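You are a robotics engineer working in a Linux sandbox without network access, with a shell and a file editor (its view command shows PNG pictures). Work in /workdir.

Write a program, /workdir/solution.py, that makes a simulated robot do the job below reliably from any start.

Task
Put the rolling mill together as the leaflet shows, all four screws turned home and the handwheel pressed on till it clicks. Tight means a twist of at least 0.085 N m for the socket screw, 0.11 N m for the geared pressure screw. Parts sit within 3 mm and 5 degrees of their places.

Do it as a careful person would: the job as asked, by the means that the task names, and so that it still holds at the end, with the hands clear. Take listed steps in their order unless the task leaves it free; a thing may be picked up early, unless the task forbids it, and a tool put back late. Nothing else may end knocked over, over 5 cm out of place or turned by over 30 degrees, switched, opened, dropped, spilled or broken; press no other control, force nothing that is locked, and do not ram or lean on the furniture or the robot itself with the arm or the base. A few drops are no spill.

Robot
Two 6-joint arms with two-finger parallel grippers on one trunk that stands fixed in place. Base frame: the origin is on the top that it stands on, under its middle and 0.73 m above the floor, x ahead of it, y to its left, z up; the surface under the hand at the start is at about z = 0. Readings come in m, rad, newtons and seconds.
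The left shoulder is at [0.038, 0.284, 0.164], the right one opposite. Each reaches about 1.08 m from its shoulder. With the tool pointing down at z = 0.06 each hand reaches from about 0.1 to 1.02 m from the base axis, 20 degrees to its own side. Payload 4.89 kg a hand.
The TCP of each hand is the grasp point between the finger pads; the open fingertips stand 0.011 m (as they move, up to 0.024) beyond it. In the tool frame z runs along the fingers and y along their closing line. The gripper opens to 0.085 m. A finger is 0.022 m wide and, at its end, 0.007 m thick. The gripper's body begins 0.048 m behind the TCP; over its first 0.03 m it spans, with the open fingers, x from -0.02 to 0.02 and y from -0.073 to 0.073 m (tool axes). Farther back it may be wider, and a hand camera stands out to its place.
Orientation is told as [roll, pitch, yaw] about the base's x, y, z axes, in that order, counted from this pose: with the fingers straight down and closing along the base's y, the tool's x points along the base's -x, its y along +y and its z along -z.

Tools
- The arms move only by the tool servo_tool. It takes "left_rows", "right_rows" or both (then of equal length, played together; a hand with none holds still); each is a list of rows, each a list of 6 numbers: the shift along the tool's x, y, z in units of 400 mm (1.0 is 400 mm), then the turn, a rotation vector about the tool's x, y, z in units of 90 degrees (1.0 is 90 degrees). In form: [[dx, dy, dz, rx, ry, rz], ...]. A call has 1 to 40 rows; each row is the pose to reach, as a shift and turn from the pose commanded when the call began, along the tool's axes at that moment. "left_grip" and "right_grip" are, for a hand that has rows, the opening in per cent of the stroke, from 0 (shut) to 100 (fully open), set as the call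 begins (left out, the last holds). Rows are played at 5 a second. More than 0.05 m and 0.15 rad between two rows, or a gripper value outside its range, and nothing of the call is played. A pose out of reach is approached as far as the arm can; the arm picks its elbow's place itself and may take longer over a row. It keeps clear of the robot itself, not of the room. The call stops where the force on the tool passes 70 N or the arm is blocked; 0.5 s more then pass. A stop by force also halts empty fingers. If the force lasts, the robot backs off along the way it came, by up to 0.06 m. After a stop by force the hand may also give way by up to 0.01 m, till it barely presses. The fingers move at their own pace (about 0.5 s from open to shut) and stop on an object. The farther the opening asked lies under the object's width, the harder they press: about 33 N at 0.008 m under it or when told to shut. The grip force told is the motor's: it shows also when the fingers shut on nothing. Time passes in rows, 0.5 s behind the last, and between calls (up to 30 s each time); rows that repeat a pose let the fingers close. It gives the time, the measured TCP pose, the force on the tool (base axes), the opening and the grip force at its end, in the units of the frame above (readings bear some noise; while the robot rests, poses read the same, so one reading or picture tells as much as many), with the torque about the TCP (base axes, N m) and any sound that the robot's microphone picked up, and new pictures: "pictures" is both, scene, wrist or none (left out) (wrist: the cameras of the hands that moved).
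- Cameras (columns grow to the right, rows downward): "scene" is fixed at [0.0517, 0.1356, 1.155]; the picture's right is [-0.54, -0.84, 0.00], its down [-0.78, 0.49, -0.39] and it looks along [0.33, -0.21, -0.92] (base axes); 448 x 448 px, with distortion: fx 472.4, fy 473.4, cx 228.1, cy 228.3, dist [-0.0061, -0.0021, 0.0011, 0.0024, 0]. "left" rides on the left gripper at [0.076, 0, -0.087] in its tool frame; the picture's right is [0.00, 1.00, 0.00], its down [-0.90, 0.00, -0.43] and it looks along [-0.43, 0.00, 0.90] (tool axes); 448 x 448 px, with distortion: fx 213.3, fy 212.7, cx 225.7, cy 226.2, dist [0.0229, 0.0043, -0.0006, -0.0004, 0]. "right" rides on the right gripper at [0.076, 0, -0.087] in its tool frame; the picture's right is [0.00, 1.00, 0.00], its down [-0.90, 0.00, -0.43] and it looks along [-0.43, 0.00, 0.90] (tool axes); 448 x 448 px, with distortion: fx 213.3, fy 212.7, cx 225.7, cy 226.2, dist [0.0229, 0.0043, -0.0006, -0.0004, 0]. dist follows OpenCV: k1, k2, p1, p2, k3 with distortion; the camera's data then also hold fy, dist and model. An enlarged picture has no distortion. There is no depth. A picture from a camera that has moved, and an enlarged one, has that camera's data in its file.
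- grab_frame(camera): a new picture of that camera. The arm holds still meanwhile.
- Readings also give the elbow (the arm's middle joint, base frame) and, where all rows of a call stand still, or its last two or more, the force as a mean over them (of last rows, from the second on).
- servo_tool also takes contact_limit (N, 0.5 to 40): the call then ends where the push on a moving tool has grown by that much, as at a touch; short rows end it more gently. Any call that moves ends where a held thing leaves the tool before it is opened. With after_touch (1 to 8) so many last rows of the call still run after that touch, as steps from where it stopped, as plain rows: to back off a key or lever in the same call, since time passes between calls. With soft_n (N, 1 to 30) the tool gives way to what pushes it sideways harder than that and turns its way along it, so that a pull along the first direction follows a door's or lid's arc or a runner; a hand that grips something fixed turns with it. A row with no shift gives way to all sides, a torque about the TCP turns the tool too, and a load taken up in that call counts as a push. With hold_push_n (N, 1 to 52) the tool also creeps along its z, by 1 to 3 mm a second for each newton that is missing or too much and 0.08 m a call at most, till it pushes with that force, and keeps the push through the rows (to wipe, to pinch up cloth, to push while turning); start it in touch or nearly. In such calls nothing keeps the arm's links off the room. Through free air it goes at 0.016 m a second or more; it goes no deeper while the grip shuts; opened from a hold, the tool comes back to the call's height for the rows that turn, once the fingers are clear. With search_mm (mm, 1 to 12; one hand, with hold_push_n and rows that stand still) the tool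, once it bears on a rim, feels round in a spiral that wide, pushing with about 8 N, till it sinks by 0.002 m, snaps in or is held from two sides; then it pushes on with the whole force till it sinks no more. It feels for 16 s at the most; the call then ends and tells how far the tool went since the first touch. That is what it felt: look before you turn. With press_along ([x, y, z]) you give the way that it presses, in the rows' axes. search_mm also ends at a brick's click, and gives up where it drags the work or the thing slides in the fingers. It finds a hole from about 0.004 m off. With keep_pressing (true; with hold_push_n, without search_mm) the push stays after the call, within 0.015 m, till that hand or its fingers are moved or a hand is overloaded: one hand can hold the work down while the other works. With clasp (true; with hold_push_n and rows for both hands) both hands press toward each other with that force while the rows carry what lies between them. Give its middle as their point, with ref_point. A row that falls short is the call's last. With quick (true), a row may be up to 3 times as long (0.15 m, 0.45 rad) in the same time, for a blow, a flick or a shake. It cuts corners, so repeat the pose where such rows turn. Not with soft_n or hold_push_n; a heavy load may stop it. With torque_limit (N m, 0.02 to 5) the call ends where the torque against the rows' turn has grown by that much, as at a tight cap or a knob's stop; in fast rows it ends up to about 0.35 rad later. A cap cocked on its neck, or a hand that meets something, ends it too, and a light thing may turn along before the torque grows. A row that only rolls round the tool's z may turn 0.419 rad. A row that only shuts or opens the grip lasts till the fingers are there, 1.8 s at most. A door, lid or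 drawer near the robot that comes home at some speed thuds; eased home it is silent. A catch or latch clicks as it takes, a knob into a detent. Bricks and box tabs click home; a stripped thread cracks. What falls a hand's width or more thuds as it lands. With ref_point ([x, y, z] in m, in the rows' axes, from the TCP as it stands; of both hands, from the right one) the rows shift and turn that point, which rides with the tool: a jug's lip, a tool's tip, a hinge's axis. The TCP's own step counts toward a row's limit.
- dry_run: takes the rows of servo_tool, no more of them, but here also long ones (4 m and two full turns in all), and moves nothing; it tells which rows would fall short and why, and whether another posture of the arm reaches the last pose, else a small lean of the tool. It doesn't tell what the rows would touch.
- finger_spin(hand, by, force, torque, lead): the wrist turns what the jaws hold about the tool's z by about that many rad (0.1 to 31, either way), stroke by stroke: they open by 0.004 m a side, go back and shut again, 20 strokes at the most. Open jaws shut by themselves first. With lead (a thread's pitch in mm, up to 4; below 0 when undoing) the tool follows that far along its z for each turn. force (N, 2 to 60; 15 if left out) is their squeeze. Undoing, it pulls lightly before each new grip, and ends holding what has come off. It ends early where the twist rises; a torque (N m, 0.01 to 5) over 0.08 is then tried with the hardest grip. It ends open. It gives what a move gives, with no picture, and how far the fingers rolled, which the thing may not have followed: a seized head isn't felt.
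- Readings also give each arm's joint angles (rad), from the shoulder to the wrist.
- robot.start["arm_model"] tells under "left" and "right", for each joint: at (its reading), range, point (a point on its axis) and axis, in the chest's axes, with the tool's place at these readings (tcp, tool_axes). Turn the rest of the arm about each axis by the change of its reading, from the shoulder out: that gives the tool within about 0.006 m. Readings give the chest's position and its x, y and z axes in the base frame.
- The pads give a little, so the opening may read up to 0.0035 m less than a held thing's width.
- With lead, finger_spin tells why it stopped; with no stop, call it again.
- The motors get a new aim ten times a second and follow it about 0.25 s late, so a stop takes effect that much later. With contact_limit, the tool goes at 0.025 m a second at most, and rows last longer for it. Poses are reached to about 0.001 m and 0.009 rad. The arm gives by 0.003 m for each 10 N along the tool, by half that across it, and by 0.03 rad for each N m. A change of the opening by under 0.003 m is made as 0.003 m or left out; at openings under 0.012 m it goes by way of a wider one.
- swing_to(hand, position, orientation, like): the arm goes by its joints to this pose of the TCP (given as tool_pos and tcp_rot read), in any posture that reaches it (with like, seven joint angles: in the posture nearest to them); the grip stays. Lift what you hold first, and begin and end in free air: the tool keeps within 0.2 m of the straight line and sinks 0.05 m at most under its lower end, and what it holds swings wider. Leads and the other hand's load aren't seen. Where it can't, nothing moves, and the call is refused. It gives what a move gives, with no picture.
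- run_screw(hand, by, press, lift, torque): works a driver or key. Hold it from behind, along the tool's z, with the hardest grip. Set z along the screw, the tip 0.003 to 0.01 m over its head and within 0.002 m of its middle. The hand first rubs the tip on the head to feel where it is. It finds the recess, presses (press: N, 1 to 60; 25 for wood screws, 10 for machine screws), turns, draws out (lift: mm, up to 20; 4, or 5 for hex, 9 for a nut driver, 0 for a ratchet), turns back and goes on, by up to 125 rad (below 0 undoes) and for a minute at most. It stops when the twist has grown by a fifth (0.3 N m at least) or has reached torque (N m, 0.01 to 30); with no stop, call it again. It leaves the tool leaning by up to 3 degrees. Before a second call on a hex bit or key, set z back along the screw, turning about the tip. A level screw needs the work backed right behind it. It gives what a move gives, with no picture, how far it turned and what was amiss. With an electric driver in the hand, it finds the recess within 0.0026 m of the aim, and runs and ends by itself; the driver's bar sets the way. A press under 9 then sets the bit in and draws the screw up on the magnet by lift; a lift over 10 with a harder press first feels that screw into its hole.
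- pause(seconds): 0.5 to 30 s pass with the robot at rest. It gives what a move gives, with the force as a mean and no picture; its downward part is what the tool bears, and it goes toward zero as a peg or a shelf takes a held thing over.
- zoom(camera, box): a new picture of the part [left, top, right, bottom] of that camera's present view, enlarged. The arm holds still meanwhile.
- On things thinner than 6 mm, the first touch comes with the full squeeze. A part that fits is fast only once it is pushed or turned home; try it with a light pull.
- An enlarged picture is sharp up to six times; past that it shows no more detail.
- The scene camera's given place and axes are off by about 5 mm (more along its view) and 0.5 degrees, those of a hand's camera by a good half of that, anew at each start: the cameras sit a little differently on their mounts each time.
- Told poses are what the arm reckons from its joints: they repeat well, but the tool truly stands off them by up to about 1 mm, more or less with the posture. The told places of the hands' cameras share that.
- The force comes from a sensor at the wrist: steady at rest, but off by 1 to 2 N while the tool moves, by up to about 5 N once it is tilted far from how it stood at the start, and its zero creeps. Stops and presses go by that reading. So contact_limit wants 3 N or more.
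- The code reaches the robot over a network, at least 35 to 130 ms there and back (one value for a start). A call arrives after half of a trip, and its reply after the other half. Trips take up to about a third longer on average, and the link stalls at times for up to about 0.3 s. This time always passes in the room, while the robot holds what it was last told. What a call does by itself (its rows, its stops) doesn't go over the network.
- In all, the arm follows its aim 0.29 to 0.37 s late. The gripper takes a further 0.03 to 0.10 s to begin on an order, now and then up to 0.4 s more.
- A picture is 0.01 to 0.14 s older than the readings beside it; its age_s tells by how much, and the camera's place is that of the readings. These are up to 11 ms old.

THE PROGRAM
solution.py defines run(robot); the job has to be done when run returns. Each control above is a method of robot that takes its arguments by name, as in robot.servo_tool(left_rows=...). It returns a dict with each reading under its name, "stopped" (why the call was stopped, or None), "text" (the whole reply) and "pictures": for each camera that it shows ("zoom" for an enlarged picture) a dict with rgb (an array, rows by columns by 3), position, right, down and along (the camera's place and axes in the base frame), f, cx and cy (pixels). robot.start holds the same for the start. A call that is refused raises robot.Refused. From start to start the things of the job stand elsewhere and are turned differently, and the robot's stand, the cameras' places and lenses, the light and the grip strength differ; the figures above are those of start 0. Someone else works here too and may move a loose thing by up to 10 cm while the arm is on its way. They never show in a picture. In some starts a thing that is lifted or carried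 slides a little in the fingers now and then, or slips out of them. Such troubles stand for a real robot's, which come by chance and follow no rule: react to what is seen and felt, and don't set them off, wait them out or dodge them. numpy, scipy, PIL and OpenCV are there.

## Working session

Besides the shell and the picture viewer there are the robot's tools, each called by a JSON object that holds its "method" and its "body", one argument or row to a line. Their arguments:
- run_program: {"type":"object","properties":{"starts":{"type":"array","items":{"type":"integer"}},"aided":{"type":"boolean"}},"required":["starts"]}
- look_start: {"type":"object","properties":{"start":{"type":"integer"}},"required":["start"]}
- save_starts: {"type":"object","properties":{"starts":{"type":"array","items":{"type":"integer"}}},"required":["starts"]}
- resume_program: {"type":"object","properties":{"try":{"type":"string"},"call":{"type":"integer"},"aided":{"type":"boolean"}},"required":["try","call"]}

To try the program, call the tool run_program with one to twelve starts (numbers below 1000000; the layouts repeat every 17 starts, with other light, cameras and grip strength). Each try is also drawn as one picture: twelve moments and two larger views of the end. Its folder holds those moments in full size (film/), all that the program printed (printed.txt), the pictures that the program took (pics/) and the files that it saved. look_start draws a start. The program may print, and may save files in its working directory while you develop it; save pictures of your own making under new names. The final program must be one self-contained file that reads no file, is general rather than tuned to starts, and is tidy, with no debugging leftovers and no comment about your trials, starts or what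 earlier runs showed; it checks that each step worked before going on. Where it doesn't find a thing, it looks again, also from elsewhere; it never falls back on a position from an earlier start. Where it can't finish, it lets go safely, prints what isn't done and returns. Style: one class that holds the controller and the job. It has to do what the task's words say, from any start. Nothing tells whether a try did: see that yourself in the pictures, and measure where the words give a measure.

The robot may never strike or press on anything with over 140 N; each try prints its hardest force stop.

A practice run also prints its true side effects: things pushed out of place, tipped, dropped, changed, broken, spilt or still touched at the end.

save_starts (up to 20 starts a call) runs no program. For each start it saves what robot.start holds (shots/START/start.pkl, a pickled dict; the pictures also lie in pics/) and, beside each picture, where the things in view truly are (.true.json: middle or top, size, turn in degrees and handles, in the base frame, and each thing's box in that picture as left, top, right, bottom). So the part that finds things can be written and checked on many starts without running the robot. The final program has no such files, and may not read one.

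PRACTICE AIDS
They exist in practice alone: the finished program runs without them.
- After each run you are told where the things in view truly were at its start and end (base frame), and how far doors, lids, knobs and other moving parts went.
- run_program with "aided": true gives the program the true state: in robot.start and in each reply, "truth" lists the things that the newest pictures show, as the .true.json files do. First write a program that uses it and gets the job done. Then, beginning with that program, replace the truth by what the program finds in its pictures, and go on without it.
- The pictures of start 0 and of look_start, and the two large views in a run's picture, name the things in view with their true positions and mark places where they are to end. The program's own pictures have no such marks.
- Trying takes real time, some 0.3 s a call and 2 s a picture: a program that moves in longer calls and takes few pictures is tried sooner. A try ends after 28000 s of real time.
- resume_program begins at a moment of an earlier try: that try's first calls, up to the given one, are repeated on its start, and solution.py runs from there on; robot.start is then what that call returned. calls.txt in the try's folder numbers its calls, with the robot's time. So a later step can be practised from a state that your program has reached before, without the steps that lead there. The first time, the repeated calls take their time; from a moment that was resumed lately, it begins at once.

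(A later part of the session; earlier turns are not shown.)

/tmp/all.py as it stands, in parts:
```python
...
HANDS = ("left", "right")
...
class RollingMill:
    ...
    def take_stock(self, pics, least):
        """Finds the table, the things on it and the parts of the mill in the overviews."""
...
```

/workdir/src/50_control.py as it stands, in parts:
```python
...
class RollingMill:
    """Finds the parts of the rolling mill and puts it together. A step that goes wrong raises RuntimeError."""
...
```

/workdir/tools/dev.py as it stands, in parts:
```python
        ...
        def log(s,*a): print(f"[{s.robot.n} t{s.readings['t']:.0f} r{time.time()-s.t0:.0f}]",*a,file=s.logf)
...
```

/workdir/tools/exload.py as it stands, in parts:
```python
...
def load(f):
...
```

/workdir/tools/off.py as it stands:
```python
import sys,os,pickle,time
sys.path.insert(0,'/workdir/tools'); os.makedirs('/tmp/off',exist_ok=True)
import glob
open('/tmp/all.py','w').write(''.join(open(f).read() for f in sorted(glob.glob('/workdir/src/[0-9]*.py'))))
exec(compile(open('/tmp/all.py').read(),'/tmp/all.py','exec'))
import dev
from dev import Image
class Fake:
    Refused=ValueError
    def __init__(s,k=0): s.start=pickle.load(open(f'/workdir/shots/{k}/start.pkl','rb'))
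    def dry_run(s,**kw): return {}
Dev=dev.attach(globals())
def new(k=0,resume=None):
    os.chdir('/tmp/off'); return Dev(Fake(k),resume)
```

```bash
cd /workdir && cat src/65_survey.py src/75_drive.py
```

```text
    # ------------------------------------------------------------ finding things

    def overview(self, x, y):
        """A picture of the table from high above this point, or None if the hand can't get there."""
        hand = HANDS[int(y < 0)]
        if not self.travel(hand, upright(x, y, 0.45)):
            return None
        if self.width(hand) < 80:
            self.fingers(hand, 85)
        tiles = [self.enlarge(hand, column, row, 70) for row in (70, 194) for column in (90, 224, 358)]
        for tile, arm in itertools.product(tiles, HANDS):
            tile.own += upper_arm(arm, self.tool(arm))
        return from_above(tiles)

    def add(self, part_kind, pose, state, source=None):
        self.things.append(Record(kind=part_kind, pose=pose, state=state, source=source, seat=None, hand=None))
        return self.things[-1]

    def named(self, name, *states):
        return [t for t in self.things if t.kind.name == name and (not states or t.state in states)]

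    def support(self, point):
        """The height of what a loose part lies on at this point."""
        for thing in self.named("board") + self.named("rest"):
            if within(thing.kind.solids[0], apply(inv(thing.pose), [point])[:, :2]):
                return self.table + 6 * MM
        return self.table

    def prepare(self, pics):
        """Sorts the overviews' pixels by material and notes which can show something that stands on the table."""
        shade = table_shade(pics)
        for pic in pics:
            sort_tones(pic, shade)
        for hand, camera in self.cameras.items():
            camera.shade = table_shade([pic for pic in pics if pic.hand == hand] or pics)
        if not self.things:
            self.bare = on_plan(pics, lambda pic: pic.looks["table"])
            self.outline = table_outline(self.bare)
            self.wall = np.sort(self.outline[:, 0])[2] - 0.01
        for pic in pics:
            above_table = silhouette([([prism(self.outline / MM, 0, 60, "air")], np.eye(4))], pic)
            pic.region = cv2.dilate(above_table, np.ones((25, 25), np.uint8))

    def find(self, part_kind, pics, count, rests, support, hints=()):
        """Where the pictures show things of this kind that aren't known yet, the surest first."""
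        for pic in pics:
            weigh_evidence(part_kind, pic, [t for t in self.things if t.state != "lost"])
        hints = [(1.0, pose, min(pics, key=lambda p: norm(p.pose[:3, 3] - pose[:3, 3]))) for pose in hints]
        hints += [(score, pose, pic) for pic in pics for score, pose in sightings(part_kind, pic, support, rests)]
        tried, rated, found = [], [], []
        for _, pose, source in sorted(hints, key=lambda hint: -hint[0]):
            if len(tried) < 8 * count and all(difference(part_kind, pose, other) > 0.025 for other in tried):
                tried.append(pose)
                rated.append(self.rate(Record(kind=part_kind, pose=pose, source=source), pics))
        for thing in sorted(rated, key=lambda t: -t.score):
            if all(norm(middle(thing) - middle(other)) > 0.7 * part_kind.radius for other in found):
                found.append(thing)
        return found

    def rate(self, thing, pics):
        """Fits a sighted thing to its picture and scores how well the nearest pictures bear it out."""
        def shows(pic):
            column, row = project(pic, middle(thing)).astype(int)
            return 0 <= row < len(pic.free) and 0 <= column < len(pic.free[0]) and pic.free[row, column] \
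                and not any(hidden(solids, apply(inv(pose), [middle(thing)]), apply(inv(pose), pic.pose[:3, 3]))[0]
                            for solids, pose in pic.covers)

        self.cover(thing, pics)
        views = sorted((p for p in pics if p is thing.source or shows(p)), key=lambda p: norm(p.pose[:3, 3] - middle(thing)))
        shape, scores = thing.kind.shape, []
        thing.pose = fit(shape, thing.pose, [thing.source], [0.003, 0.003, 0, 0, 0, 0.1], (5, 3))
        for pic in views[:3]:
            outline, there = stencil_match(thing.kind, thing.pose, pic, 2 + int(8 * pic.scale))
            there = fit(shape, there, [pic], [0.002, 0.002, 0, 0, 0, 0.02], (4, 3))
            scores += [outline, agreement(shape, there, [pic])]
        thing.score = np.sum(scores) / (len(scores) + 0.5)
        return thing

    def enter(self, name, pics, count, least, state="loose", support=None, hints=()):
        """Adds those things of a kind to the known ones that the pictures show surely enough."""
        part_kind = KINDS[name]
        found = self.find(part_kind, pics, count, part_kind.rests[:part_kind.usual], support or self.support, hints)
        return [self.add(part_kind, t.pose, state, t.source) for t in found[:count] if t.score > least]

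    def take_stock(self, pics, least):
        """Finds the table, the things on it and the parts of the mill in the overviews."""
        self.things = []
        self.prepare(pics)
        no_paper = np.maximum(self.bare, on_plan(pics, lambda pic: pic.looks["wood"]))
        for pose in leaflet_places(on_plan(pics, lambda pic: 1) * (1 - 2 * no_paper)):
            sheet = self.add(KINDS["leaflet"], pose, "fixed")
            sheet.pose = self.match(sheet, pics, [0.005, 0.005, 0, 0, 0, 0.03], (8, 4))[0]
        for name in ("frame", "board", "rest"):
            self.enter(name, pics, 1, least - 0.08, "fixed")
        rollers = self.enter("short roller", pics, 2, least, support=lambda point: self.table + 13 * MM)
        if len(rollers) == 2:
            min(rollers, key=lambda t: emptiness(pics, apply(t.pose, -77 * MM * Y))).kind = KINDS["long roller"]
        for name in ("bridge", "guard"):
            self.enter(name, pics, 1, least)
        self.note_clutter(pics)
        in_holder = [board.pose @ at(0, 0, 53) @ s for board in self.named("board") for s in spins("z", 2)]
        self.enter("wheel", pics, 1, least - 0.12, hints=in_holder)
        for name in ("geared screw", "bearing", "saddle", "tee", "block", "socket screw"):
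            self.enter(name, pics, NEEDED[name], least)

    def note_clutter(self, pics):
        known = [(t.kind.solids, t.pose) for t in self.things]
        in_view = on_plan(pics, lambda pic: 1 - silhouette(known, pic))
        on_table = cv2.fillConvexPoly(np.zeros_like(in_view), np.int32((self.outline - PLAN_CORNER) / CELL), 1.0)
        for pose, size in clutter_places(in_view * on_table * (1 - self.bare)):
            if distances(self.scenery(), pose[None, :3, 3]).min() > 0.05:
                self.add(clutter(*size), pose, "fixed")

    def survey(self):
        """Looks the table over, and once more from other places if something is missing."""
        pics = []
        for places, least in zip(OVERVIEWS, (0.41, 0.3)):
            pics += filter(None, (self.overview(x, y) for x, y in places))
            self.take_stock(pics, least)
            if self.named("frame") and self.named("board") and all(len(self.named(n)) == c for n, c in NEEDED.items()):
                break
        if not self.named("frame"):
            raise RuntimeError("the mill's frame is not to be seen")
        self.frame = self.named("frame")[0]
        for name, count in NEEDED.items():
            for _ in range(count - len(self.named(name))):
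                self.add(KINDS[name], self.frame.pose, "lost")

    def search_table(self, part, pics, ruled_out):
        """Goes to see where the overviews may show the part; tells whether it is at one of these places."""
        self.prepare(pics)
        for guess in self.find(part.kind, pics, 2, part.kind.rests, self.support, [part.pose])[:3]:
            if guess.score > 0.2 and all(norm(middle(guess) - place) > 0.012 for place in ruled_out):
                ruled_out.append(middle(guess))
                part.pose, part.source = guess.pose, guess.source
                with contextlib.suppress(RuntimeError):
                    if self.inspect(part):
                        return True
        return False

    def search_mill(self, part):
        """Looks for the part on the mill and close by it, however it may lie; tells whether it is there."""
        centre, pics = apply(self.frame.pose, [0, 0.01, 0.06]), []
        hand, radius = self.hand_for(centre), part.kind.radius
        self.use(hand)
        for yaw, tilt in ((-1.6, 0.45), (0.0, 0.45), (1.6, 0.45), (2.6, 0.1)):
            if self.travel(hand, viewpoint(centre, 0.3, yaw, tilt)):
                pics.append(self.snap(hand, centre, 0.13))
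        places = lattice(part.kind, centre + 0.03 * Z, [0.1, 0.13, 0.09], 0.004)
        world, thinnest = self.scenery(part), np.ptp(part.kind.bulk.points, axis=0).min() / 2
        room = np.minimum(np.concatenate([distances(world, some).min(0) for some in np.array_split(places, 100)]), places[:, 2])
        places, guesses = places[(room > 0.6 * thinnest) & (room < 0.8 * radius)], []
        self.note_clues(hand, part, pics, centre)
        for pair in zip(pics, pics[1:]):
            guesses += likely_poses(part.kind, pair, any_turns(part.kind)[::3], places)
        fits = self.try_guesses(part, pics, guesses, 12)
        if part.seat is not None:
            fits.append(self.laid_on(part, shift(*self.way_in(part.kind) * part.kind.proud * MM) @ self.frame.pose @ part.seat, pics))
        for _, part.pose in best_apart(part.kind, [(f.merit, f.pose) for f in fits if f.score > 0.25], 2, 0.04):
            if self.inspect(part):
                return True
        return False

    def search(self, part):
        """Looks for a part that is no longer where it was: near there and on the mill first, then all over the table."""
        last, pics, ruled_out = part.pose, [], []
        x, y = np.clip(middle(part)[0] + 0.04, 0.27, 0.5), middle(part)[1]
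        rounds = [[(x, y - 0.1), (x, y + 0.1)], *OVERVIEWS]
        rounds.insert(int(norm((middle(part) - middle(self.frame))[:2]) > 0.09), None)
        for places in rounds:
            pics += filter(None, (self.overview(*place) for place in places or ()))
            if self.search_table(part, pics, ruled_out) if places and pics else self.search_mill(part):
                part.state = "loose"
                return
            part.pose = last
        raise RuntimeError(f"the {part.kind.name} is not to be found")

    # ------------------------------------------------------------ turning screws

    def stroke_range(self, hand, tool, width, screw):
        """The pose that begins the longest clear turn of the hand about the tool's z, and how long that is."""
        world, step, best = self.scenery(screw), 0.2, (0.0, None)
        poses = [tool @ turn("z", k * step) for k in range(64)]
        wrists = [joints(hand, pose, 0.25) for pose in poses]
        clear = [q is not None and self.clearance(world, hand, pose, width, enough=0.002) > 0.8 * MM
                 for pose, q in zip(poses[:32], wrists)]
        for first in range(32):
            last = first
            while clear[first] and last - first < 25 and clear[(last + 1) % 32] and wrists[last + 1] is not None \
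                    and abs(wrists[last + 1][5] - wrists[last][5]) < 2 * step:
                last += 1
            best = max(best, ((last - first) * step, poses[first]), key=lambda b: b[0])
        return best[1], best[0]

    def roll(self, hand, angle, step, start=None, **options):
        """Turns the hand about the tool's z; tells whether it got through without a stop."""
        count, start = int(abs(angle) / step) + 1, self.aims[hand] if start is None else start
        return self.play(hand, [start @ turn("z", angle * k / count) for k in range(count + 1)], **options)

    def height_over_seat(self, hand, part):
        """How many mm short of its seat a picture shows the part, and how well it shows it at all."""
        self.use(hand)
        pic = self.snap(hand, middle(part), max(0.05, part.kind.radius + 0.01))
        self.set_frame(self.match(self.frame, [pic], [0.001, 0.001, 0.001, 0, 0, 0], (6, 3))[0])
        way, pic = self.way_in(part.kind), self.portrait(hand, part, 0.008)
        along = inv(part.pose)[:3, :3] @ way
        starts = [shift(*along * d * MM) @ spin for d in (0, 4, 9) for spin in phases(part.kind)]
        sigma = 0.0004 + 0.003 * np.abs(way)
        pose, score = self.match(part, [pic], [*sigma, 0.01, 0.01, 0.03], (12, 6, 3), starts=starts)
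        return (apply(pose, part.kind.centre) - middle(part)) @ way / MM, score

    def stands_within(self, part, most):
        """Whether the part is seen at most so many mm short of its seat; in doubt it is looked at from more sides."""
        tools = []
        for _ in range(3):
            if tools:
                self.side_view(part.hand, part, tools)
            height, score = self.height_over_seat(part.hand, part)
            if height < most and score > FAIR:
                return True
            tools.append(self.tool(part.hand))
        return False

    def drive(self, part):
        """Turns a screw that stands in its hole home with the fingers, stroke by stroke; tells whether it got tight."""
        thread = part.kind.thread
        opening, aside = thread.width + 6, np.zeros(3)

        def over(height):
            point = apply(self.frame.pose @ part.seat, [0, 0, (thread.tips + fingertip(thread.width) + height) * MM])
            return upright(*point + aside)

        ranges = {hand: self.stroke_range(hand, over(0), opening, part) for hand in HANDS}
        hand = part.hand = max(HANDS, key=lambda h: ranges[h][1] + 1.5 * (h == part.hand))
        begin, span = ranges[hand]
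        if span < 1:
            raise RuntimeError(f"no room to turn the {part.kind.name}")
        turned = inv(over(0)) @ begin
        self.use(hand)
        self.fingers(hand, opening)
        if not self.travel(hand, over(35) @ turned, [begin]):
            raise RuntimeError(f"no way to the {part.kind.name}")
        to_go = 2 * PI * np.clip(self.height_over_seat(hand, part)[0], 0, part.kind.proud + 2) / thread.pitch
        if not self.glide(hand, over(0) @ turned, 5):
            self.glide(hand, over(35) @ turned)
            raise RuntimeError(f"the fingers don't get round the {part.kind.name}")
        angle, binds, tight = 0.0, False, False
        while not tight and to_go > -25:
            self.roll(hand, -angle, 0.4, over(1.2 * (to_go > 14)) @ turned @ turn("z", angle))
            free, slack = np.array(self.readings[hand + "_ft_force"]), self.readings[hand + "_torque"][2]
            self.fingers(hand, 0)
            if abs(self.width(hand) - thread.width) > 3:
                to_go = -np.inf
            elif binds:
                tight, binds = self.tighten(hand, thread, slack, span), False
            else:
                through = self.roll(hand, span, 0.4 if to_go > span + 4 else 0.2, over(0) @ turned, torque_limit=0.1)
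                binds = not through or self.readings[hand + "_torque"][2] > slack + 0.06
                # The screw draws the hand toward its axis.
                aside += through * (0.08 * MM * (self.readings[hand + "_ft_force"] - free) * [1, 1, 0]).clip(-0.5 * MM, 0.5 * MM)
            angle = (heading(begin) - heading(self.aims[hand]) + 0.5) % (2 * PI) - 0.5
            to_go -= max(angle, 1.0)
            binds &= to_go < 7
            self.fingers(hand, opening)
        self.glide(hand, shift(z=0.045) @ self.aims[hand])
        return tight

    def tighten(self, hand, thread, slack, span):
        """Turns a screw that has begun to bind on in small steps; tells whether it came to hold against the twist it needs."""
        def holds():
            return self.readings[hand + "_torque"][2] - slack > thread.twist

        for _ in range(min(int((span - thread.beyond) / 0.1), 10)):
            self.roll(hand, 0.1, 0.05)
            if holds():
                self.roll(hand, thread.beyond, 0.05)
                if holds():
                    return True
        return False

    def press_wheel(self, wheel):
        """Pushes the handwheel's hub along its shaft with the fingertips, one on either side of the shaft."""
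        world, way = self.scenery(wheel), self.way_in(wheel.kind)
        for hand, lean, roll in itertools.product((wheel.hand, *HANDS), (0.8, 0.6, 0.45), (PI / 2, -PI / 2)):
            tool = self.frame.pose @ turn("x", lean) @ turn("z", roll) @ DOWN
            upper_edge = tool[:3, :3] @ [11 * np.sign(tool[2, 0]), 0, fingertip(14)]
            tool[:3, 3] = wheel.pose[:3, 3] + (6 * way - upper_edge) * MM
            start = shift(*way * 0.03) @ tool
            if min(self.clearance(world, hand, shift(*way * d) @ tool, 14) for d in (0.007, 0.03)) > 3 * MM:
                self.use(hand)
                self.fingers(hand, 14)
                if self.travel(hand, start, [tool]):
                    self.glide(hand, shift(*-way * 0.003) @ tool, 4)
                    self.glide(hand, shift(*-way * 0.018) @ tool, 38, 0.001)
                    self.glide(hand, start)
                    wheel.hand = hand
                    return
        raise RuntimeError("no way to press the wheel")
```

```bash
cd /workdir && cat src/70_handle.py tools/dev.py foot/full.py foot/sock.py
```

```text
    # ------------------------------------------------------------ choosing a grasp

    def pickings(self, world, hand, part_kind, pose, grasp):
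        """The best way to take a part at this pose with this grasp, or None."""
        now, pose, options = joints(hand, self.tool(hand)), levelled(part_kind, pose), []
        for symmetry in part_kind.symmetries:
            tool = pose @ symmetry @ grasp.pose
            q = joints(hand, tool, 0.1) if tool[2, 2] < -0.3 else None
            if q is not None and joints(hand, tool @ shift(z=-STAND_OFF), 0.1) is not None:
                cost = grasp.cost + 3 * (1 + tool[2, 2]) + 0.1 * np.abs(q - now).max() + 4 * max(0.0, q[2] - 2.45)
                options.append((cost, tool))
        best = None
        for cost, tool in sorted(options, key=lambda o: o[0]):
            if best and best.cost <= cost:
                break
            if apply(tool, gripper(grasp.width).points)[:, 2].min() < self.table + 0.9 * MM \
                    or any(apart(tool, bad) < 0.02 for bad in self.barred[hand]):
                continue
            path = [tool @ shift(z=-d) for d in (0.0, 0.015, 0.04, 0.07, STAND_OFF)] + [shift(z=0.04) @ tool]
            for spare in (20, 12, 7):
                opening = min(grasp.width + spare, 85)
                room = self.clearance(world, hand, tool, opening, enough=0.008)
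                if room > 0.8 * MM:
                    room = min([room, self.clearance(world, hand, tool, grasp.width, enough=0.008)]
                               + [self.clearance(world, hand, p, opening, enough=0.008) for p in path[1:]])
                total = cost + 0.03 * (20 - spare) + 3 * (1 - room / 0.008) ** 2
                if room > 0.8 * MM and (not best or total < best.cost):
                    best = Record(cost=total, hand=hand, grasp=grasp, tool=tool, opening=opening, put=None)
                if room > 0.006:
                    break
        return best

    def placings(self, world, hand, part_kind, seat, grasp):
        """The best way to bring a part held with this grasp to its seat, or None."""
        best, way = None, self.way_in(part_kind)
        for symmetry in part_kind.symmetries:
            tool = self.frame.pose @ seat @ symmetry @ grasp.pose
            q = joints(hand, tool, 0.15)
            if tool[2, 2] > -0.2 or q is None:
                continue
            cost = 2 * (1 + tool[2, 2]) - tool[2, 0] + 0.05 * abs(q[5]) + 0.3 * abs(q[4] - PI / 2) \
                + 0.3 * max(0.0, q[3] - 2.5) + 4 * max(0.0, q[2] - 2.45)
            if best and best.cost <= cost:
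                continue
            short, opening = self.lowest(world, hand, tool, way, grasp.width, part_kind), grasp.width + 7
            if short is None:
                continue
            path = [shift(*way * d * MM) @ tool for d in np.linspace(short, part_kind.free + 15, 5)]
            path += [path[-1] @ shift(z=-0.05)] + [path[0] @ shift(z=-d) for d in (0.03, 0.07) if part_kind.name == "wheel"]
            room = min(self.clearance(world, hand, p, opening, enough=0.008) for p in path[1:])
            cost += 0.05 * short + (1 - room / 0.008) ** 2
            if room > 1.2 * MM and (not best or cost < best.cost):
                best = Record(cost=cost, tool=tool, short=short)
        return best

    def lowest(self, world, hand, tool, way, width, part_kind):
        """How many mm short of the seat the hand has to stop to keep clear of the mill, or None."""
        first = part_kind.proud if part_kind.thread else 0.0
        for short in np.arange(first, max(first, part_kind.drop) + 0.1, 1.0):
            pose = shift(*way * short * MM) @ tool
            if all(self.clearance(world, hand, pose, w, enough=0.003) > 1.5 * MM for w in (width, width + 7)):
                return short
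        return None

    def way_in(self, part_kind):
        """The direction from a part's seat back to where it comes from."""
        return self.frame.pose[:3, :3] @ (-Y if part_kind.name == "wheel" else Z)

    def plan(self, part, seat, hands=HANDS, pose=None):
        """The best hand and grasp that take the part straight to its seat, or None."""
        world, best = self.scenery(part), None
        for hand, grasp in itertools.product(hands, [g for g in part.kind.grasps if g.mounts]):
            pick = self.pickings(world, hand, part.kind, part.pose if pose is None else pose, grasp)
            if pick and (not best or pick.cost < best.cost):
                pick.place = self.placings(world, hand, part.kind, seat, grasp)
                if pick.place:
                    pick.cost += pick.place.cost + 1.5 * (self.cameras[hand].frame is None)
                    best = pick if not best or pick.cost < best.cost else best
        return best

    def detour(self, part, seat, hands=HANDS, pose=None, below=9):
        """The best hand and grasp that set the part down on a free place from where it can be brought on, or None."""
        world, part_kind, spots = self.scenery(part), part.kind, self.free_spots(part)
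        for station in (station for station in stations(part_kind.name) if station.level < below):
            picks, options = [], []
            for hold, hand in itertools.product(station.holds, hands):
                if len(picks) < 8 and (pick := self.pickings(world, hand, part_kind, part.pose if pose is None else pose, hold.grasp)):
                    pick.cost += hold.cost - hold.grasp.cost + 1.5 * (self.cameras[hand].frame is None)
                    pick.lift = at(0, 0, hold.lift)
                    picks.append(pick)
            picks.sort(key=lambda pick: pick.cost)
            for (rank, spot), yaw in itertools.product(enumerate(spots), np.arange(8) * PI / 4):
                there = turn("z", yaw) @ station.rest
                there = shift(*spot - apply(there, part_kind.centre) * [1, 1, 0]) @ there
                for pick in picks:
                    if put := self.pickings(world, pick.hand, part_kind, pick.lift @ there, pick.grasp):
                        options.append((pick.cost + put.cost + 0.3 * rank, there, pick, put))
                        break
            for _, there, pick, pick.put in sorted(options, key=lambda o: o[0])[:16 if pose is None else 4]:
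                if seat is None or (self.detour(part, seat, HANDS, there, station.level) if station.level
                                    else self.plan(part, seat, pose=there)):
                    return pick
        return None

    def choose(self, part, seat, hand=None):
        """How to take the part: straight to its seat if it has one and that can be done, by preference with this hand."""
        hands = [[hand], [OTHER[hand]]] if hand else [HANDS]
        ways = (way(part, seat, some) for way in (self.plan, self.detour)[seat is None:] for some in hands)
        return next(filter(None, ways), None)

    def free_spots(self, part, count=3):
        """Places on the bare table near the frame with room all round, the best first."""
        grid = np.array([(x, y, self.table) for x in np.arange(0.2, 0.62, 0.02)
                         for y in self.frame.pose[1, 3] + np.arange(-0.36, 0.37, 0.02)])
        world = self.scenery(part)
        room = np.min([distances(world, grid + h * Z).min(0) - spread for h, spread in ((0, 0), (0.12, 0.03))]
                      + [[cv2.pointPolygonTest(np.float32(self.outline), spot[:2], True) for spot in grid]], axis=0)
        merit = np.minimum(room - part.kind.radius, 0.06) - 0.05 * norm(grid - self.frame.pose[:3, 3], axis=1)
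        spots = []
        for spot in grid[np.argsort(-merit)][:150]:
            if all(norm(spot - s) > 0.07 for s in spots):
                spots.append(spot)
        return spots[:count]

    # ------------------------------------------------------------ taking and putting

    def take(self, part, seat):
        """Looks at the part from close by and grips it for its way to the seat; returns how, or None."""
        pics, chosen = [], self.choose(part, seat)
        for _ in range(10):
            hand = chosen.hand if chosen else pics[0].hand if pics else self.hand_for(middle(part))
            self.use(hand)
            pics = [pic for pic in pics if pic.hand == hand]
            over = [chosen.tool @ shift(z=-STAND_OFF)] if chosen else []
            if len(pics) > 1 and (not chosen or apart(self.tool(hand), over[0]) < 0.04):
                break
            if chosen and abs(self.width(hand) - chosen.opening) > 3:
                self.fingers(hand, chosen.opening)
            self.look_round(hand, part, pics, over)
            if chosen:
                if not self.travel(hand, chosen.tool @ shift(z=-STAND_OFF), [chosen.tool, shift(z=0.04) @ chosen.tool]):
                    self.barred[hand].append(chosen.tool)
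                    chosen = self.choose(part, seat, hand)
                    continue
                pics.append(self.close_up(hand, part))
            if not self.examine(hand, part, pics):
                part.state = "lost"
                raise RuntimeError(f"the {part.kind.name} is not where it was")
            chosen = self.choose(part, seat, hand)
        else:
            chosen = None
        if chosen:
            self.grip(part, chosen)
        return chosen

    def reach_round(self, part, chosen):
        """Lowers the open fingers round the part, stepping aside where they touch a neighbour; tells whether they got there."""
        hand, tool, world = chosen.hand, chosen.tool, self.scenery(part)
        self.glide(hand, tool @ shift(z=-0.06))
        for _ in range(3):
            if self.glide(hand, tool @ shift(z=-0.004), 6):
                self.glide(hand, tool, 6, 0.002)
                return True
            self.glide(hand, self.aims[hand] @ shift(z=-0.004))
            step = max((at(*1.2 * way) for way in (X, -X, Y, -Y)),
                       key=lambda s: self.clearance(world, hand, tool @ s @ shift(z=-0.007), chosen.opening, enough=0.006))
            tool = tool @ step
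            self.glide(hand, self.aims[hand] @ step, 6)
        return False

    def grip(self, part, chosen):
        hand, tool, width = chosen.hand, chosen.tool, chosen.grasp.width
        if abs(self.width(hand) - chosen.opening) > 3:
            self.fingers(hand, chosen.opening)
        arrived = self.reach_round(part, chosen)
        if arrived:
            self.fingers(hand, 0)
        if not arrived or not -4.5 < self.width(hand) - width < 3:
            self.fingers(hand, chosen.opening)
            self.glide(hand, self.tool(hand) @ shift(z=-STAND_OFF))
            self.barred[hand].append(tool)
            raise RuntimeError(f"the fingers missed the {part.kind.name}")
        part.hand, slip = hand, untwist(inv(self.tool(hand)) @ tool) * [1, 0, 1, 0, 1, 0]
        self.held = Record(hand=hand, part=part, grasp=chosen.grasp, width=self.width(hand), nominal=inv(tool) @ part.pose,
                           grip=twist(slip) @ inv(tool) @ part.pose, taken=chosen)
        self.glide(hand, shift(z=0.04) @ self.aims[hand], stride=0.01)

    def let_go(self, width):
        hand, self.held = self.held.hand, None
        self.fingers(hand, width)

    def put_down(self, put):
        """Sets the held part down, with the tool where it would be to take it from there."""
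        hand, part = self.held.hand, self.held.part
        tool = put.tool @ self.held.nominal @ inv(self.held.grip)
        if not self.travel(hand, shift(z=0.04) @ tool, [tool]):
            raise RuntimeError(f"no way to put the {part.kind.name} down")
        if self.glide(hand, shift(z=0.003) @ tool, 5):
            self.glide(hand, shift(z=-0.002) @ tool, 3, 0.001)
        part.pose = put.tool @ self.held.nominal
        self.let_go(put.opening)
        self.glide(hand, self.aims[hand] @ shift(z=-0.06), stride=0.01)

    def dab(self, hand, above, inside):
        """Dabs the held part at its opening, a little further aside each time; the shift at which it went in, or None."""
        way = (above - inside)[:3, 3] / norm((above - inside)[:3, 3])
        forward = cross(above[:3, 1], way)
        forward = forward / norm(forward) if norm(forward) > 0.3 else above[:3, 0]
        for along, across in DABS:
            aside = shift(*forward * along + cross(way, forward) * across)
            if not self.glide(hand, aside @ above, 6):
                break
            if self.glide(hand, aside @ inside, 4, 0.001):
                return aside
            self.glide(hand, aside @ above)
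        return None

    def insert(self, part, seat, chosen):
        """Brings the held part to its seat, or as near to it as the fingers can."""
        hand, part_kind = chosen.hand, part.kind
        way = self.way_in(part_kind)
        place = self.placings(self.scenery(), hand, part_kind, seat, chosen.grasp)
        if place is None:
            raise RuntimeError(f"no room at the seat of the {part_kind.name}")
        part.seat = inv(self.frame.pose) @ place.tool @ self.held.nominal

        def tool_at(distance):
            return shift(*way * distance * MM) @ self.frame.pose @ part.seat @ inv(self.held.grip)

        def left():
            return (self.tool(hand) - tool_at(place.short))[:3, 3] @ way / MM

        if not self.travel(hand, tool_at(part_kind.free + 15), [tool_at(place.short)]):
            raise RuntimeError(f"no way to the seat of the {part_kind.name}")
        for _ in range(3):
            self.aim(hand)
            if self.clearance(self.scenery(), hand, tool_at(place.short), self.held.width + 7, enough=0.003) < 0:
                raise RuntimeError(f"the {part_kind.name} has slid too far in the fingers")
            self.glide(hand, tool_at(part_kind.free + 8), 10)
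            aside = self.dab(hand, tool_at(part_kind.entry + 2.5), tool_at(part_kind.entry - 5))
            if aside is not None and self.glide(hand, aside @ tool_at(place.short + min(3, left())), 8):
                touches = place.short == 0 or part_kind.drop == 0
                self.glide(hand, shift(*-way * (left() + 2.5 * touches) * MM) @ self.aims[hand], 5, 0.001)
            if left() < 2.5:
                return
            self.glide(hand, shift(*way * (part_kind.free + 15 - place.short - left()) * MM) @ self.aims[hand], 20)
        raise RuntimeError(f"the {part_kind.name} does not go in")
"""development harness: logging, checkpoints, truth. Not part of the final program."""
import os,sys,pickle,time,json,traceback
import numpy as np, cv2
from PIL import Image
np.set_printoptions(precision=2,suppress=True,linewidth=200)
def attach(G):
    Base=G['RollingMill']; KINDS=G['KINDS']; untwist=G['untwist']; inv=np.linalg.inv; Record=G['Record']
    U=np.array([1000]*3+[180/np.pi]*3)
    def f6(P): return np.array2string(untwist(P)*U,precision=2,separator=' ')
    G['f6']=f6
    class Counted:
        truth=None
        def __init__(s,r,n=0): s._r=r; s.n=n; s.start=r.start; s.Refused=r.Refused
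        def __getattr__(s,k):
            f=getattr(s._r,k)
            def g(**kw):
                s.n+=1; s.last=f(**kw)
                if s.last.get('truth'): s.truth=s.last['truth']
                return s.last
            return g
    class Pk(pickle.Pickler):
        def persistent_id(s,o):
            for k,v in KINDS.items():
                if o is v: return k
            if type(o) is Record and hasattr(o,'looks'): return ('pic',{k:v for k,v in vars(o).items() if k in('pose','f','centre','camera','hand')})
    class Up(pickle.Unpickler):
        def persistent_load(s,k): return KINDS[k] if isinstance(k,str) else Record(**k[1])
    class Dev(Base):
        verbose=True; nv=0
        def __init__(s,robot,resume=None):
            s.logf=open('log.txt','w',buffering=1); s.t0=time.time(); os.makedirs('v',exist_ok=True)
            if resume:
                s.__dict__.update(Up(open(resume,'rb')).load()); s.robot=Counted(robot,s.ncall); s.readings.update(robot.start)
            else: super().__init__(Counted(robot))
        def log(s,*a): print(f"[{s.robot.n} t{s.readings['t']:.0f} r{time.time()-s.t0:.0f}]",*a,file=s.logf)
        def checkpoint(s,name):
            s.ncall=s.robot.n
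            d={k:v for k,v in s.__dict__.items() if k not in('robot','logf','t0','fits')}
            d['readings']={k:v for k,v in s.readings.items() if k!='pictures'}
            Pk(open(f'ck_{name}.pkl','wb')).dump(d); s.log('CHECKPOINT',name)
        def call(s,control,**kw):
            r=super().call(control,**kw)
            h=kw.get('hand') or ('left' if 'left_rows' in kw else 'right')
            if control!='servo_tool' or r['stopped'] or 'hold_push_n' in kw or 'sound' in r['text'] or 'click' in r['text'] or h+'_grip' in kw:
                extra={k:v for k,v in r.items() if not k.startswith(('left','right','chest')) and k not in('text','pictures','t','truth') and not k.startswith(('stopped in','hardest','stops so')) and v}
                if 'as much as was asked' in str(r['stopped']): extra['stopped']='touch'
                s.log(' call',control,h,{k:v for k,v in kw.items() if 'rows' not in k and k!='hand'},'w%.1f'%s.width(h),'g%.0f'%r.get(h+'_grasp_force',0),'F',np.array(r[h+'_ft_force']),'T',np.array(r[h+'_torque']),extra)
            return r
        def glide(s,hand,goal,limit=None,stride=0.02):
            d=np.linalg.norm(s.tool(hand)[:3,3]-goal[:3,3])*1000
            ok=super().glide(hand,goal,limit,stride)
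            if s.verbose: s.log(' glide %.1f'%d,limit,ok,'err',f6(inv(goal)@s.tool(hand)),'F',np.array(s.readings[hand+'_ft_force']))
            return ok
        def shortfall(s,hand,path):
            r=super().shortfall(hand,path)
            if r: s.log('  dry',hand,str(r)[:130])
            return r
        def travel(s,hand,goal,then=()):
            ok=super().travel(hand,goal,then)
            if s.verbose or not ok: s.log(' travel',hand,goal[:3,3]*1000,ok,'err',f6(inv(goal)@s.tool(hand)) if ok else '')
            return ok
        def draw(s,thing,pose,pics,tag):
            ims=[]
            for pic in pics:
                if pic.free is not None: continue
                im=pic.rgb.copy(); sh=thing.kind.shape; i=G['showing'](sh,pose,pic)
                for x,y in G['project'](pic,G['apply'](pose,sh.points[i])): cv2.circle(im,(int(x*16),int(y*16)),14,(255,0,255),-1,cv2.LINE_AA,4)
                cv2.putText(im,f'{s.robot.n} {thing.kind.name} {tag}',(4,16),0,0.55,(255,255,0),1,cv2.LINE_AA); ims.append(im)
            s.nv+=1
            for k,im in enumerate(ims): Image.fromarray(im).save(f'v/{s.robot.n:04d}_{s.nv:03d}{"abcdefghij"[k%10]}.jpg',quality=90)
        def match(s,thing,pics,sigma,reaches=(12,6,3),axes=np.eye(3),starts=(np.eye(4),)):
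            pose,score=super().match(thing,pics,sigma,reaches,axes,starts)
            if s.quiet: return pose,score
            A=np.eye(4); A[:3,:3]=axes; A[:3,3]=G['middle'](thing)
            s.log(' match',thing.kind.name,len(pics),'score %.2f'%score,'at',G['apply'](pose,thing.kind.centre)*1000,'moved',f6(inv(A)@pose@inv(thing.pose)@A))
            s.draw(thing,pose,pics,'%.2f'%score)
            return pose,score
        def calibrate(s,hand):
            v,s.verbose=s.verbose,False
            pics=super().calibrate(hand); s.verbose=v
            s.log('calib',hand,len(pics),f6(s.cameras[hand].error),'frame',f6(s.frame.pose),np.array([G['agreement'](s.frame.kind.shape,s.frame.pose,[p]) for p in pics]))
            return pics
        def grip(s,part,c):
            s.log('grip',part.kind.name,c.hand,'cost %.2f'%c.cost,'open',c.opening,'tool z',c.tool[:3,2],'at',c.tool[:3,3]*1000)
            return super().grip(part,c)
        def insert(s,part,seat,c):
            super().insert(part,seat,c); s.log('inserted',part.kind.name)
        def report(s,e):
            s.log('TROUBLE',e); s.troubles=getattr(s,'troubles',0)+1
            if not isinstance(e,RuntimeError): traceback.print_exc(file=s.logf)
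        def height_over_seat(s,hand,part):
            r=super().height_over_seat(hand,part); s.log('height',part.kind.name,np.array(r),s.true_near(part)); return r
        def prepare(s,pics):
            pickle.dump([{k:v for k,v in vars(p).items() if k in('rgb','told','pose','f','centre','covers','free','camera','hand','own')} for p in pics],open(f'pics_{s.robot.n}.pkl','wb'))
            return super().prepare(pics)
        def find(s,kd,pics,c,*a):
            f=super().find(kd,pics,c,*a); s.log('find',kd.name,[(round(float(t.score),2),*(G['middle'](t)*1000).round().astype(int).tolist()) for t in f[:c+1]]); return f
        def true_near(s,thing):
            c=G['middle'](thing); L=[(np.linalg.norm(np.array(t.get('middle',t.get('centre',[9,9,9])))-c),t) for t in s.robot.truth or [] if thing.kind.name.split()[-1] in t['name']]
            if not L: return ''
            d,t=min(L,key=lambda x:x[0]); return 'true off %s'%((np.array(t.get('middle',t.get('centre')))-c)*1000)
        def dump(s,tag,part,pics):
            name=lambda k: k.name if k.name!='clutter' else tuple(2000*k.bulk.halves[0,:2])
            pickle.dump(dict(pics=[{k:v for k,v in vars(p).items() if k in('rgb','told','pose','f','centre','covers','free','hand','own')}|dict(covers=[]) for p in pics],
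                part=[t is part for t in s.things].index(True),things=[(name(t.kind),t.pose,t.state) for t in s.things],table=s.table,shade={h:c.shade for h,c in s.cameras.items()},
                frames={h:c.frame for h,c in s.cameras.items()},truth=s.robot.truth),open(f'{tag}_{s.robot.n:04d}.pkl','wb'))
        def examine(s,hand,part,pics):
            s.dump('ex',part,pics); s.fits=[]; s.quiet=True
            try: r=super().examine(hand,part,pics)
            finally: s.quiet=False
            s.cover(part,pics); s.draw(part,part.pose,pics[-2:],'examined')
            s.log('examined',part.kind.name,r,G['middle'](part)*1000,'up',part.pose[2,:3],s.true_near(part),' '.join('%.2f/%.0f(%.0f)'%(f.score,f.merit,1000*G['difference'](part.kind,f.pose,part.pose)) for f in sorted(s.fits,key=lambda f:-f.merit)[:4])); return r
        quiet=False; fits=[]
        def laid_on(s,part,pose,pics):
            q,s.quiet=s.quiet,True; r=super().laid_on(part,pose,pics); s.quiet=q; s.fits=s.fits+[r]; return r
        def note_clues(s,hand,part,pics,centre):
            if not s.quiet: s.dump('mill',part,pics)
            return super().note_clues(hand,part,pics,centre)
        def search(s,part):
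            s.log('SEARCH',part.kind.name,G['middle'](part)*1000,s.true_near(part)); return super().search(part)
        def put_down(s,put):
            s.log('put down',put.tool[:3,3]*1000,'z',put.tool[:3,2]); return super().put_down(put)
        def roll(s,hand,angle,step,start=None,**o):
            a=G['heading'](s.tool(hand)); r=super().roll(hand,angle,step,start,**o)
            if angle>0: s.log(' roll %.2f'%angle,o,r,'went %.2f'%((a-G['heading'](s.tool(hand)))%6.283),'F',np.array(s.readings[hand+'_ft_force']),'Tz %.3f'%s.readings[hand+'_torque'][2])
            return r
    return Dev
def start0(m,G):
    at,turn,K,Record=G['at'],G['turn'],G['KINDS'],G['Record']; d=np.radians
    def add(n,x,y,z,yaw,state='loose',post=np.eye(4)):
        t=Record(kind=K[n],pose=at(x,y,z)@turn('z',yaw)@post,state=state); m.things.append(t); return t
    m.wall=0.73; m.frame=add('frame',378,-80,0,0,'fixed'); add('rest',313.5,156,0,0.05,'fixed'); add('board',462,-295.5,0,0.017,'fixed'); add('key',464,-438,0,0.017,'fixed')
    add('leaflet',542,-117.5,0,0,'fixed'); add('leaflet',560,560,0,0,'fixed')
    for n,x,y,a in (('bearing',157,-10,-71),('bearing',642,243,86),('saddle',504,103,-78),('saddle',551,254,110),('block',248,7,166),('block',476,-30,-135)): add(n,x,y,0,d(a+90))
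    add('long roller',277.5,154,31,0.05); add('short roller',349.5,158,31,0.05); add('guard',456,237,0,1.807); add('bridge',196,-94,0,1.324)
    add('geared screw',310,-74,0,0); add('geared screw',491,-154,0,0)
    add('tee',397,-439,6,d(-169+90)); add('socket screw',216,-162.5,3,d(-60),post=turn('y',1.47)); add('socket screw',384.5,-336,9,d(69.6),post=turn('y',1.47))
    add('wheel',462,-295.5,53,0.017)
    return add


def run(robot):
    import sys, traceback, json
    sys.path.insert(0, '/workdir/tools')
    import dev
    cfg = json.load(open('/workdir/tools/cfg.json'))
    m = dev.attach(globals())(robot, cfg.get('ck'))
    k = 0
    try:
        if not cfg.get('ck'):
            m.survey(); m.next = 0; m.checkpoint('0')
        for k in range(m.next, cfg.get('last', 16)):
            m.log('STEP', k, LEAFLET_ORDER[k][0])
            m.step(*LEAFLET_ORDER[k]); m.next = k + 1; m.checkpoint(str(k + 1))
        m.withdraw(); m.log('DONE'); print('done', getattr(m, 'troubles', 0))
    except Exception as e:
        traceback.print_exc(file=m.logf); print('failed', k, str(e)[:80])


def run(robot):
    import sys, traceback, json
    sys.path.insert(0, '/workdir/tools')
    import dev
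    m = dev.attach(globals())(robot)
    ok = 0
    try:
        m.survey(); m.next = 0; m.checkpoint('0')
        def fake(name, seat):
            part, chosen = m.fetch(name, seat)
            m.log('FETCHED')
            m.aim(chosen.hand) if False else None
            m.put_down(chosen); part.state = 'fixed'
            return part
        m.mount = fake; m.fasten = lambda p: None; m.on_seat = lambda *a: None
        for k in (10, 11):
            m.log('STEP', k)
            m.step(*LEAFLET_ORDER[k]); ok += 1
    except Exception as e:
        traceback.print_exc(file=m.logf); print('failed', str(e)[:80])
    print('fetched', ok, 'troubles', getattr(m, 'troubles', 0))
    try:
        hand = 'left' if m.frame.pose[1, 3] > -0.3 else 'right'
        m.fingers(hand, 0)
        P = shift(0.66, 0.2 * MIRROR[hand][1, 1], 0.36) @ turn('y', -1.1) @ DOWN
        if m.travel(hand, P):
            r = m.glide(hand, shift(0.16) @ P, 3)
            tip = apply(m.tool(hand), gripper(0).points)[:, 0].max()
            m.log('WALL', r, tip, m.wall + 0.01, m.frame.pose[0, 3]); print('wall', r, round(tip, 4), round(m.wall + 0.01, 4))
            m.glide(hand, P)
    except Exception as e:
        traceback.print_exc(file=m.logf)
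```

```bash
cd /workdir && cat tools/mock.py | head -70; cat tools/surv.py | head -30; ls runs/032_start17 runs/032_start18 runs/032_start19 | head -40; tail -3 runs/032_start17/log.txt; cat runs/032_start17/printed.txt | tail -5
```

```text
_n=__name__; __name__='x'; exec(open('/workdir/tools/plantest.py').read())
import traceback
class Kin(Fake):
    def __init__(s,k):
        super().__init__(k); s.pose={h:PARKING[h][0] for h in HANDS}; s.w={h:85.0 for h in HANDS}; s.thing=0; s.t=0; s.strokes=0
    def reply(s,stopped=None):
        r=dict(stopped=stopped,text='',t=s.t)
        for h in HANDS:
            r[h+'_tool_pos']=s.pose[h][:3,3]; r[h+'_tcp_rot']=Rotation.from_matrix((s.pose[h]@DOWN)[:3,:3]).as_euler('xyz'); r[h+'_width']=s.w[h]*MM; r[h+'_ft_force']=[0,0,0]; r[h+'_torque']=[0,0,0]; q=joints(h,s.pose[h]); r[h+'_joint angles']=np.insert(q,2,0)
        return r
    def servo_tool(s,**kw):
        stop=None
        for h in HANDS:
            if h+'_rows' in kw:
                R=np.array([[0]*6]+kw[h+'_rows'])*ROW_UNITS; assert len(R)<=41; s.t+=0.2*len(R)+0.5
                for a,b in zip(R,R[1:]):
                    d=untwist(inv(twist(a))@twist(b)); assert norm(d[:3])<0.0501 and (norm(d[3:])<0.1501 or (norm(d[:5])<1e-4 and abs(d[5])<0.419)),d
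                s.pose[h]=s.pose[h]@twist(R[-1])
                if h+'_grip' in kw: s.w[h]=kw[h+'_grip']*0.85 or s.thing
        if 'torque_limit' in kw:
            s.strokes+=1; stop='torque' if s.strokes>2 else None
        return s.reply(stop)
    def zoom(s,camera,box):
        P=s.pose[camera]@s.mount[camera]
        return dict(pictures=dict(zoom=dict(rgb=np.zeros((448,448,3),np.uint8),position=P[:3,3],right=P[:3,0],down=P[:3,1],along=P[:3,2],f=500.,cx=224.,cy=224.)))
class M(Dev):
    def match(s,thing,pics,*a,**k): s.cover(thing,pics); return thing.pose,0.7
    def examine(s,*a): return True
    def tighten(s,*a): return True
    def press_wheel(s,w): s.clicked=True; return super().press_wheel(w)
    def calibrate(s,hand): s.cameras[hand].frame=s.frame.pose
    def grip(s,part,c): s.robot._r.thing=c.grasp.width; s.tags+=c.hand[0]+'*'*bool(c.put); return super().grip(part,c)
    def drive(s,part): s.robot._r.thing=part.kind.thread.width; s.robot._r.strokes=0; return super().drive(part)
    def report(s,e): s.tags+=f'<{e}>'; raise KeyError
for k in map(int,sys.argv[1:]):
    m0,T=scene(k); os.makedirs(f'/tmp/off/{k}',exist_ok=True); os.chdir(f'/tmp/off/{k}'); r=Kin(k); m=M(r); r.mount={h:m.cameras[h].mount for h in HANDS}
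    m.readings.update(r.reply()); m.aims=dict(r.pose); out=[]; t0=time.time()
    for a in('things','frame','wall','bare','outline'): setattr(m,a,getattr(m0,a))
    for name,seat in LEAFLET_ORDER:
        m.tags=''; m.log('STEP',name)
        try: m.step(name,seat)
        except KeyError:
            p=m.held.part if m.held else (m.named(name,'loose') or [None])[0]; m.held=None
            if p: m.tags+=str((middle(p)*1000).round().astype(int).tolist()); p.state,p.seat='mounted',seat; m.set_frame(m.frame.pose)
        out.append(name[:3]+':'+m.tags)
    m.withdraw(); print(k,'%.0fs'%(time.time()-t0),'t%.0f'%r.t,' '.join(out),flush=True)
exec(open('/workdir/tools/off.py').read())
NAMES={'bronze bearing':'bearing','white nylon saddle':'saddle','black pressure block':'block','long roller':'long roller','short roller':'short roller','red gear guard':'guard','blue bridge':'bridge','geared tee handle':'tee','socket screw':'socket screw','geared pressure screw':'geared screw','black handwheel':'wheel','mill parts board':'board','roller rest':'rest'}
def load(k):
    f=glob.glob(f'/workdir/runs/02[23]_start{k}/log.pkl')[0] if isinstance(k,int) else k
    log=pickle.load(open(f,'rb')); pics=[]; T={}
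    for v in log:
        tiles=[]
        for raw,truth in v['tiles']:
            p=picture(raw); p.hand=v['hand']; p.own=[(jaws(v['width'],2.0),v['tool'])]; tiles.append(p)
            for t in truth or []: T[(t['name'],tuple(t['centre']))]=t
        pics.append(from_above(tiles))
    return pics,list(T.values())
def cached(k):
    P,T=pickle.load(open(f'/tmp/sv{k}.pkl','rb')); out=[]
    for d in P:
        p=Record(**d); p.tones=cv2.GaussianBlur(np.log(p.rgb.astype(np.float32)+25.0),(0,0),0.7); out.append(p)
    return out,T
runs/032_start17:
calls.txt
film
film.png
log.txt
pics
pics_60.pkl
printed.txt
solution.py
v

runs/032_start18:
log.txt
pics
pics_60.pkl
printed.txt
solution.py
v

runs/032_start19:
calls.txt
ck_0.pkl
ex_0144.pkl
ex_0164.pkl
ex_0172.pkl
ex_0177.pkl
ex_0197.pkl
film
film.png
log.txt
pics
pics_118.pkl
pics_60.pkl
printed.txt
solution.py
v
[60 t31 r101]  match leaflet 7 score 0.43 at [ 621.07 -120.77  131.24] moved [ 0.87 -2.27  0.    0.    0.    1.08]
[60 t31 r101]  match leaflet 7 score 0.46 at [599.33 522.15 131.24] moved [ 0.13  4.65  0.    0.    0.   -0.08]
[60 t31 r110] find frame [(0.53, 383, -65, 68)]
```

```bash
cd /workdir && for s in 23 25 27 13; do echo == $s; grep -B7 "TROUBLE the fingers missed" runs/032_start$s/log.txt | grep -E "grip |TROUBLE|grip'" | cut -c1-170; done; df -h /workdir | tail -1; du -sh runs
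```

```text
== 23
[87 t65 r929] grip socket screw right cost 5.78 open 30 tool z [-0.15 -0.38 -0.91] at [ 287.22 -622.29   33.73]
[91 t75 r940]  call servo_tool right {'right_grip': 0.0} w0.0 g27 F [-0.5 -0.3  0.2] T [ 0.01 -0.14  0.  ] {}
[92 t76 r941]  call servo_tool right {'right_grip': 35.294117647058826} w29.9 g0 F [ 0.1 -0.3  0.4] T [ 0.01 -0.06 -0.04] {}
[93 t79 r944] TROUBLE the fingers missed the socket screw
[160 t210 r1279] grip socket screw right cost 4.21 open 46 tool z [-0.38 -0.59 -0.71] at [ 191.49 -386.87   26.16]
[164 t222 r1289]  call servo_tool right {'right_grip': 0.0} w6.1 g33 F [ 1.3 -2.   0.1] T [ 0.08  0.01 -0.29] {}
[165 t224 r1291]  call servo_tool right {'right_grip': 54.11764705882353} w45.9 g0 F [ 0.9 -1.5 -0.3] T [ 0.03  0.   -0.25] {}
[166 t226 r1292] TROUBLE the fingers missed the socket screw
== 25
[129 t211 r1261] grip socket screw right cost 4.02 open 30 tool z [ 0.16  0.   -0.99] at [ 181.18 -100.4    28.17]
[133 t220 r1269]  call servo_tool right {'right_grip': 0.0} w4.6 g30 F [-0.4  0.4  7.8] T [-0.25  0.11 -0.05] {}
[134 t222 r1271]  call servo_tool right {'right_grip': 35.294117647058826} w30.0 g0 F [0.2 0.8 0.7] T [-0.13  0.04 -0.03] {}
[135 t224 r1272] TROUBLE the fingers missed the socket screw
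== 27
[88 t99 r952]  call servo_tool right {'right_grip': 25.88235294117647} w22.1 g0 F [ 0.4  0.4 -0.2] T [-0.05  0.05  0.03] {}
[92 t107 r961]  call servo_tool right {'right_grip': 0.0} w0.0 g30 F [0.8 0.7 0.2] T [-0.07  0.12  0.01] {}
[93 t108 r962]  call servo_tool right {'right_grip': 25.88235294117647} w22.1 g0 F [ 0.4  0.2 -0.1] T [-0.02  0.06  0.  ] {}
[94 t110 r964] TROUBLE the fingers missed the socket screw
== 13
[116 t186 r1254] grip socket screw right cost 4.02 open 30 tool z [ 0.17 -0.2  -0.97] at [ 469.12 -376.82   33.6 ]
[120 t212 r1270]  call servo_tool right {'right_grip': 0.0} w0.0 g36 F [-0.5  1.7  0.3] T [-0.27 -0.1  -0.02] {}
[121 t214 r1272]  call servo_tool right {'right_grip': 35.294117647058826} w29.9 g0 F [-0.5  2.   0.2] T [-0.3  -0.1  -0.03] {}
[122 t216 r1274] TROUBLE the fingers missed the socket screw
/dev/vda        252G  5.3G   76G   7% /
3.4G	runs
```

```bash
cd /workdir && cat tools/off.py && cat > /tmp/mem.py <<'E'
import resource,time,sys
exec(open('/workdir/tools/off.py').read())
rss=lambda: resource.getrusage(resource.RUSAGE_SELF).ru_maxrss//1024
print('import',rss(), time.process_time())
P=pickle.load(open(sys.argv[1],'rb')); pics=[]
for d in P:
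    p=Record(**d); p.tones=cv2.GaussianBlur(np.log(p.rgb.astype(np.float32)+25.0),(0,0),0.7); pics.append(p)
print([p.rgb.shape for p in pics],rss())
m=RollingMill.__new__(RollingMill); m.things=[]; m.table=0; m.held=None; m.cameras={h:Record() for h in HANDS}
oe=m.enter
def enter(name,*a,**k):
    t=time.process_time(); r=oe(name,*a,**k); print(name,len(r),rss(),round(time.process_time()-t,1)); return r
m.enter=enter
m.take_stock(pics,0.41); print(rss(),time.process_time())
E
time python /tmp/mem.py runs/032_start17/pics_60.pkl
```

```text
import sys,os,pickle,time
sys.path.insert(0,'/workdir/tools'); os.makedirs('/tmp/off',exist_ok=True)
import glob
open('/tmp/all.py','w').write(''.join(open(f).read() for f in sorted(glob.glob('/workdir/src/[0-9]*.py'))))
exec(compile(open('/tmp/all.py').read(),'/tmp/all.py','exec'))
import dev
from dev import Image
class Fake:
    Refused=ValueError
    def __init__(s,k=0): s.start=pickle.load(open(f'/workdir/shots/{k}/start.pkl','rb'))
    def dry_run(s,**kw): return {}
Dev=dev.attach(globals())
def new(k=0,resume=None):
    os.chdir('/tmp/off'); return Dev(Fake(k),resume)
import 93 1.585234226
[(1300, 706, 3), (1300, 706, 3), (1300, 706, 3), (1300, 706, 3), (1300, 706, 3), (1300, 707, 3), (1300, 707, 3)] 209
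frame 1 648 3.5
board 1 648 3.4
rest 1 648 1.7
short roller 2 648 3.8
bridge 1 648 1.3
guard 1 648 0.7
wheel 1 648 2.6
geared screw 2 648 6.4
bearing 2 648 1.5
saddle 2 648 2.5
tee 1 648 2.2
block 2 648 2.5
socket screw 2 648 3.1
648 41.34259375
real	0m41.283s
user	0m40.397s
sys	0m1.040s
```

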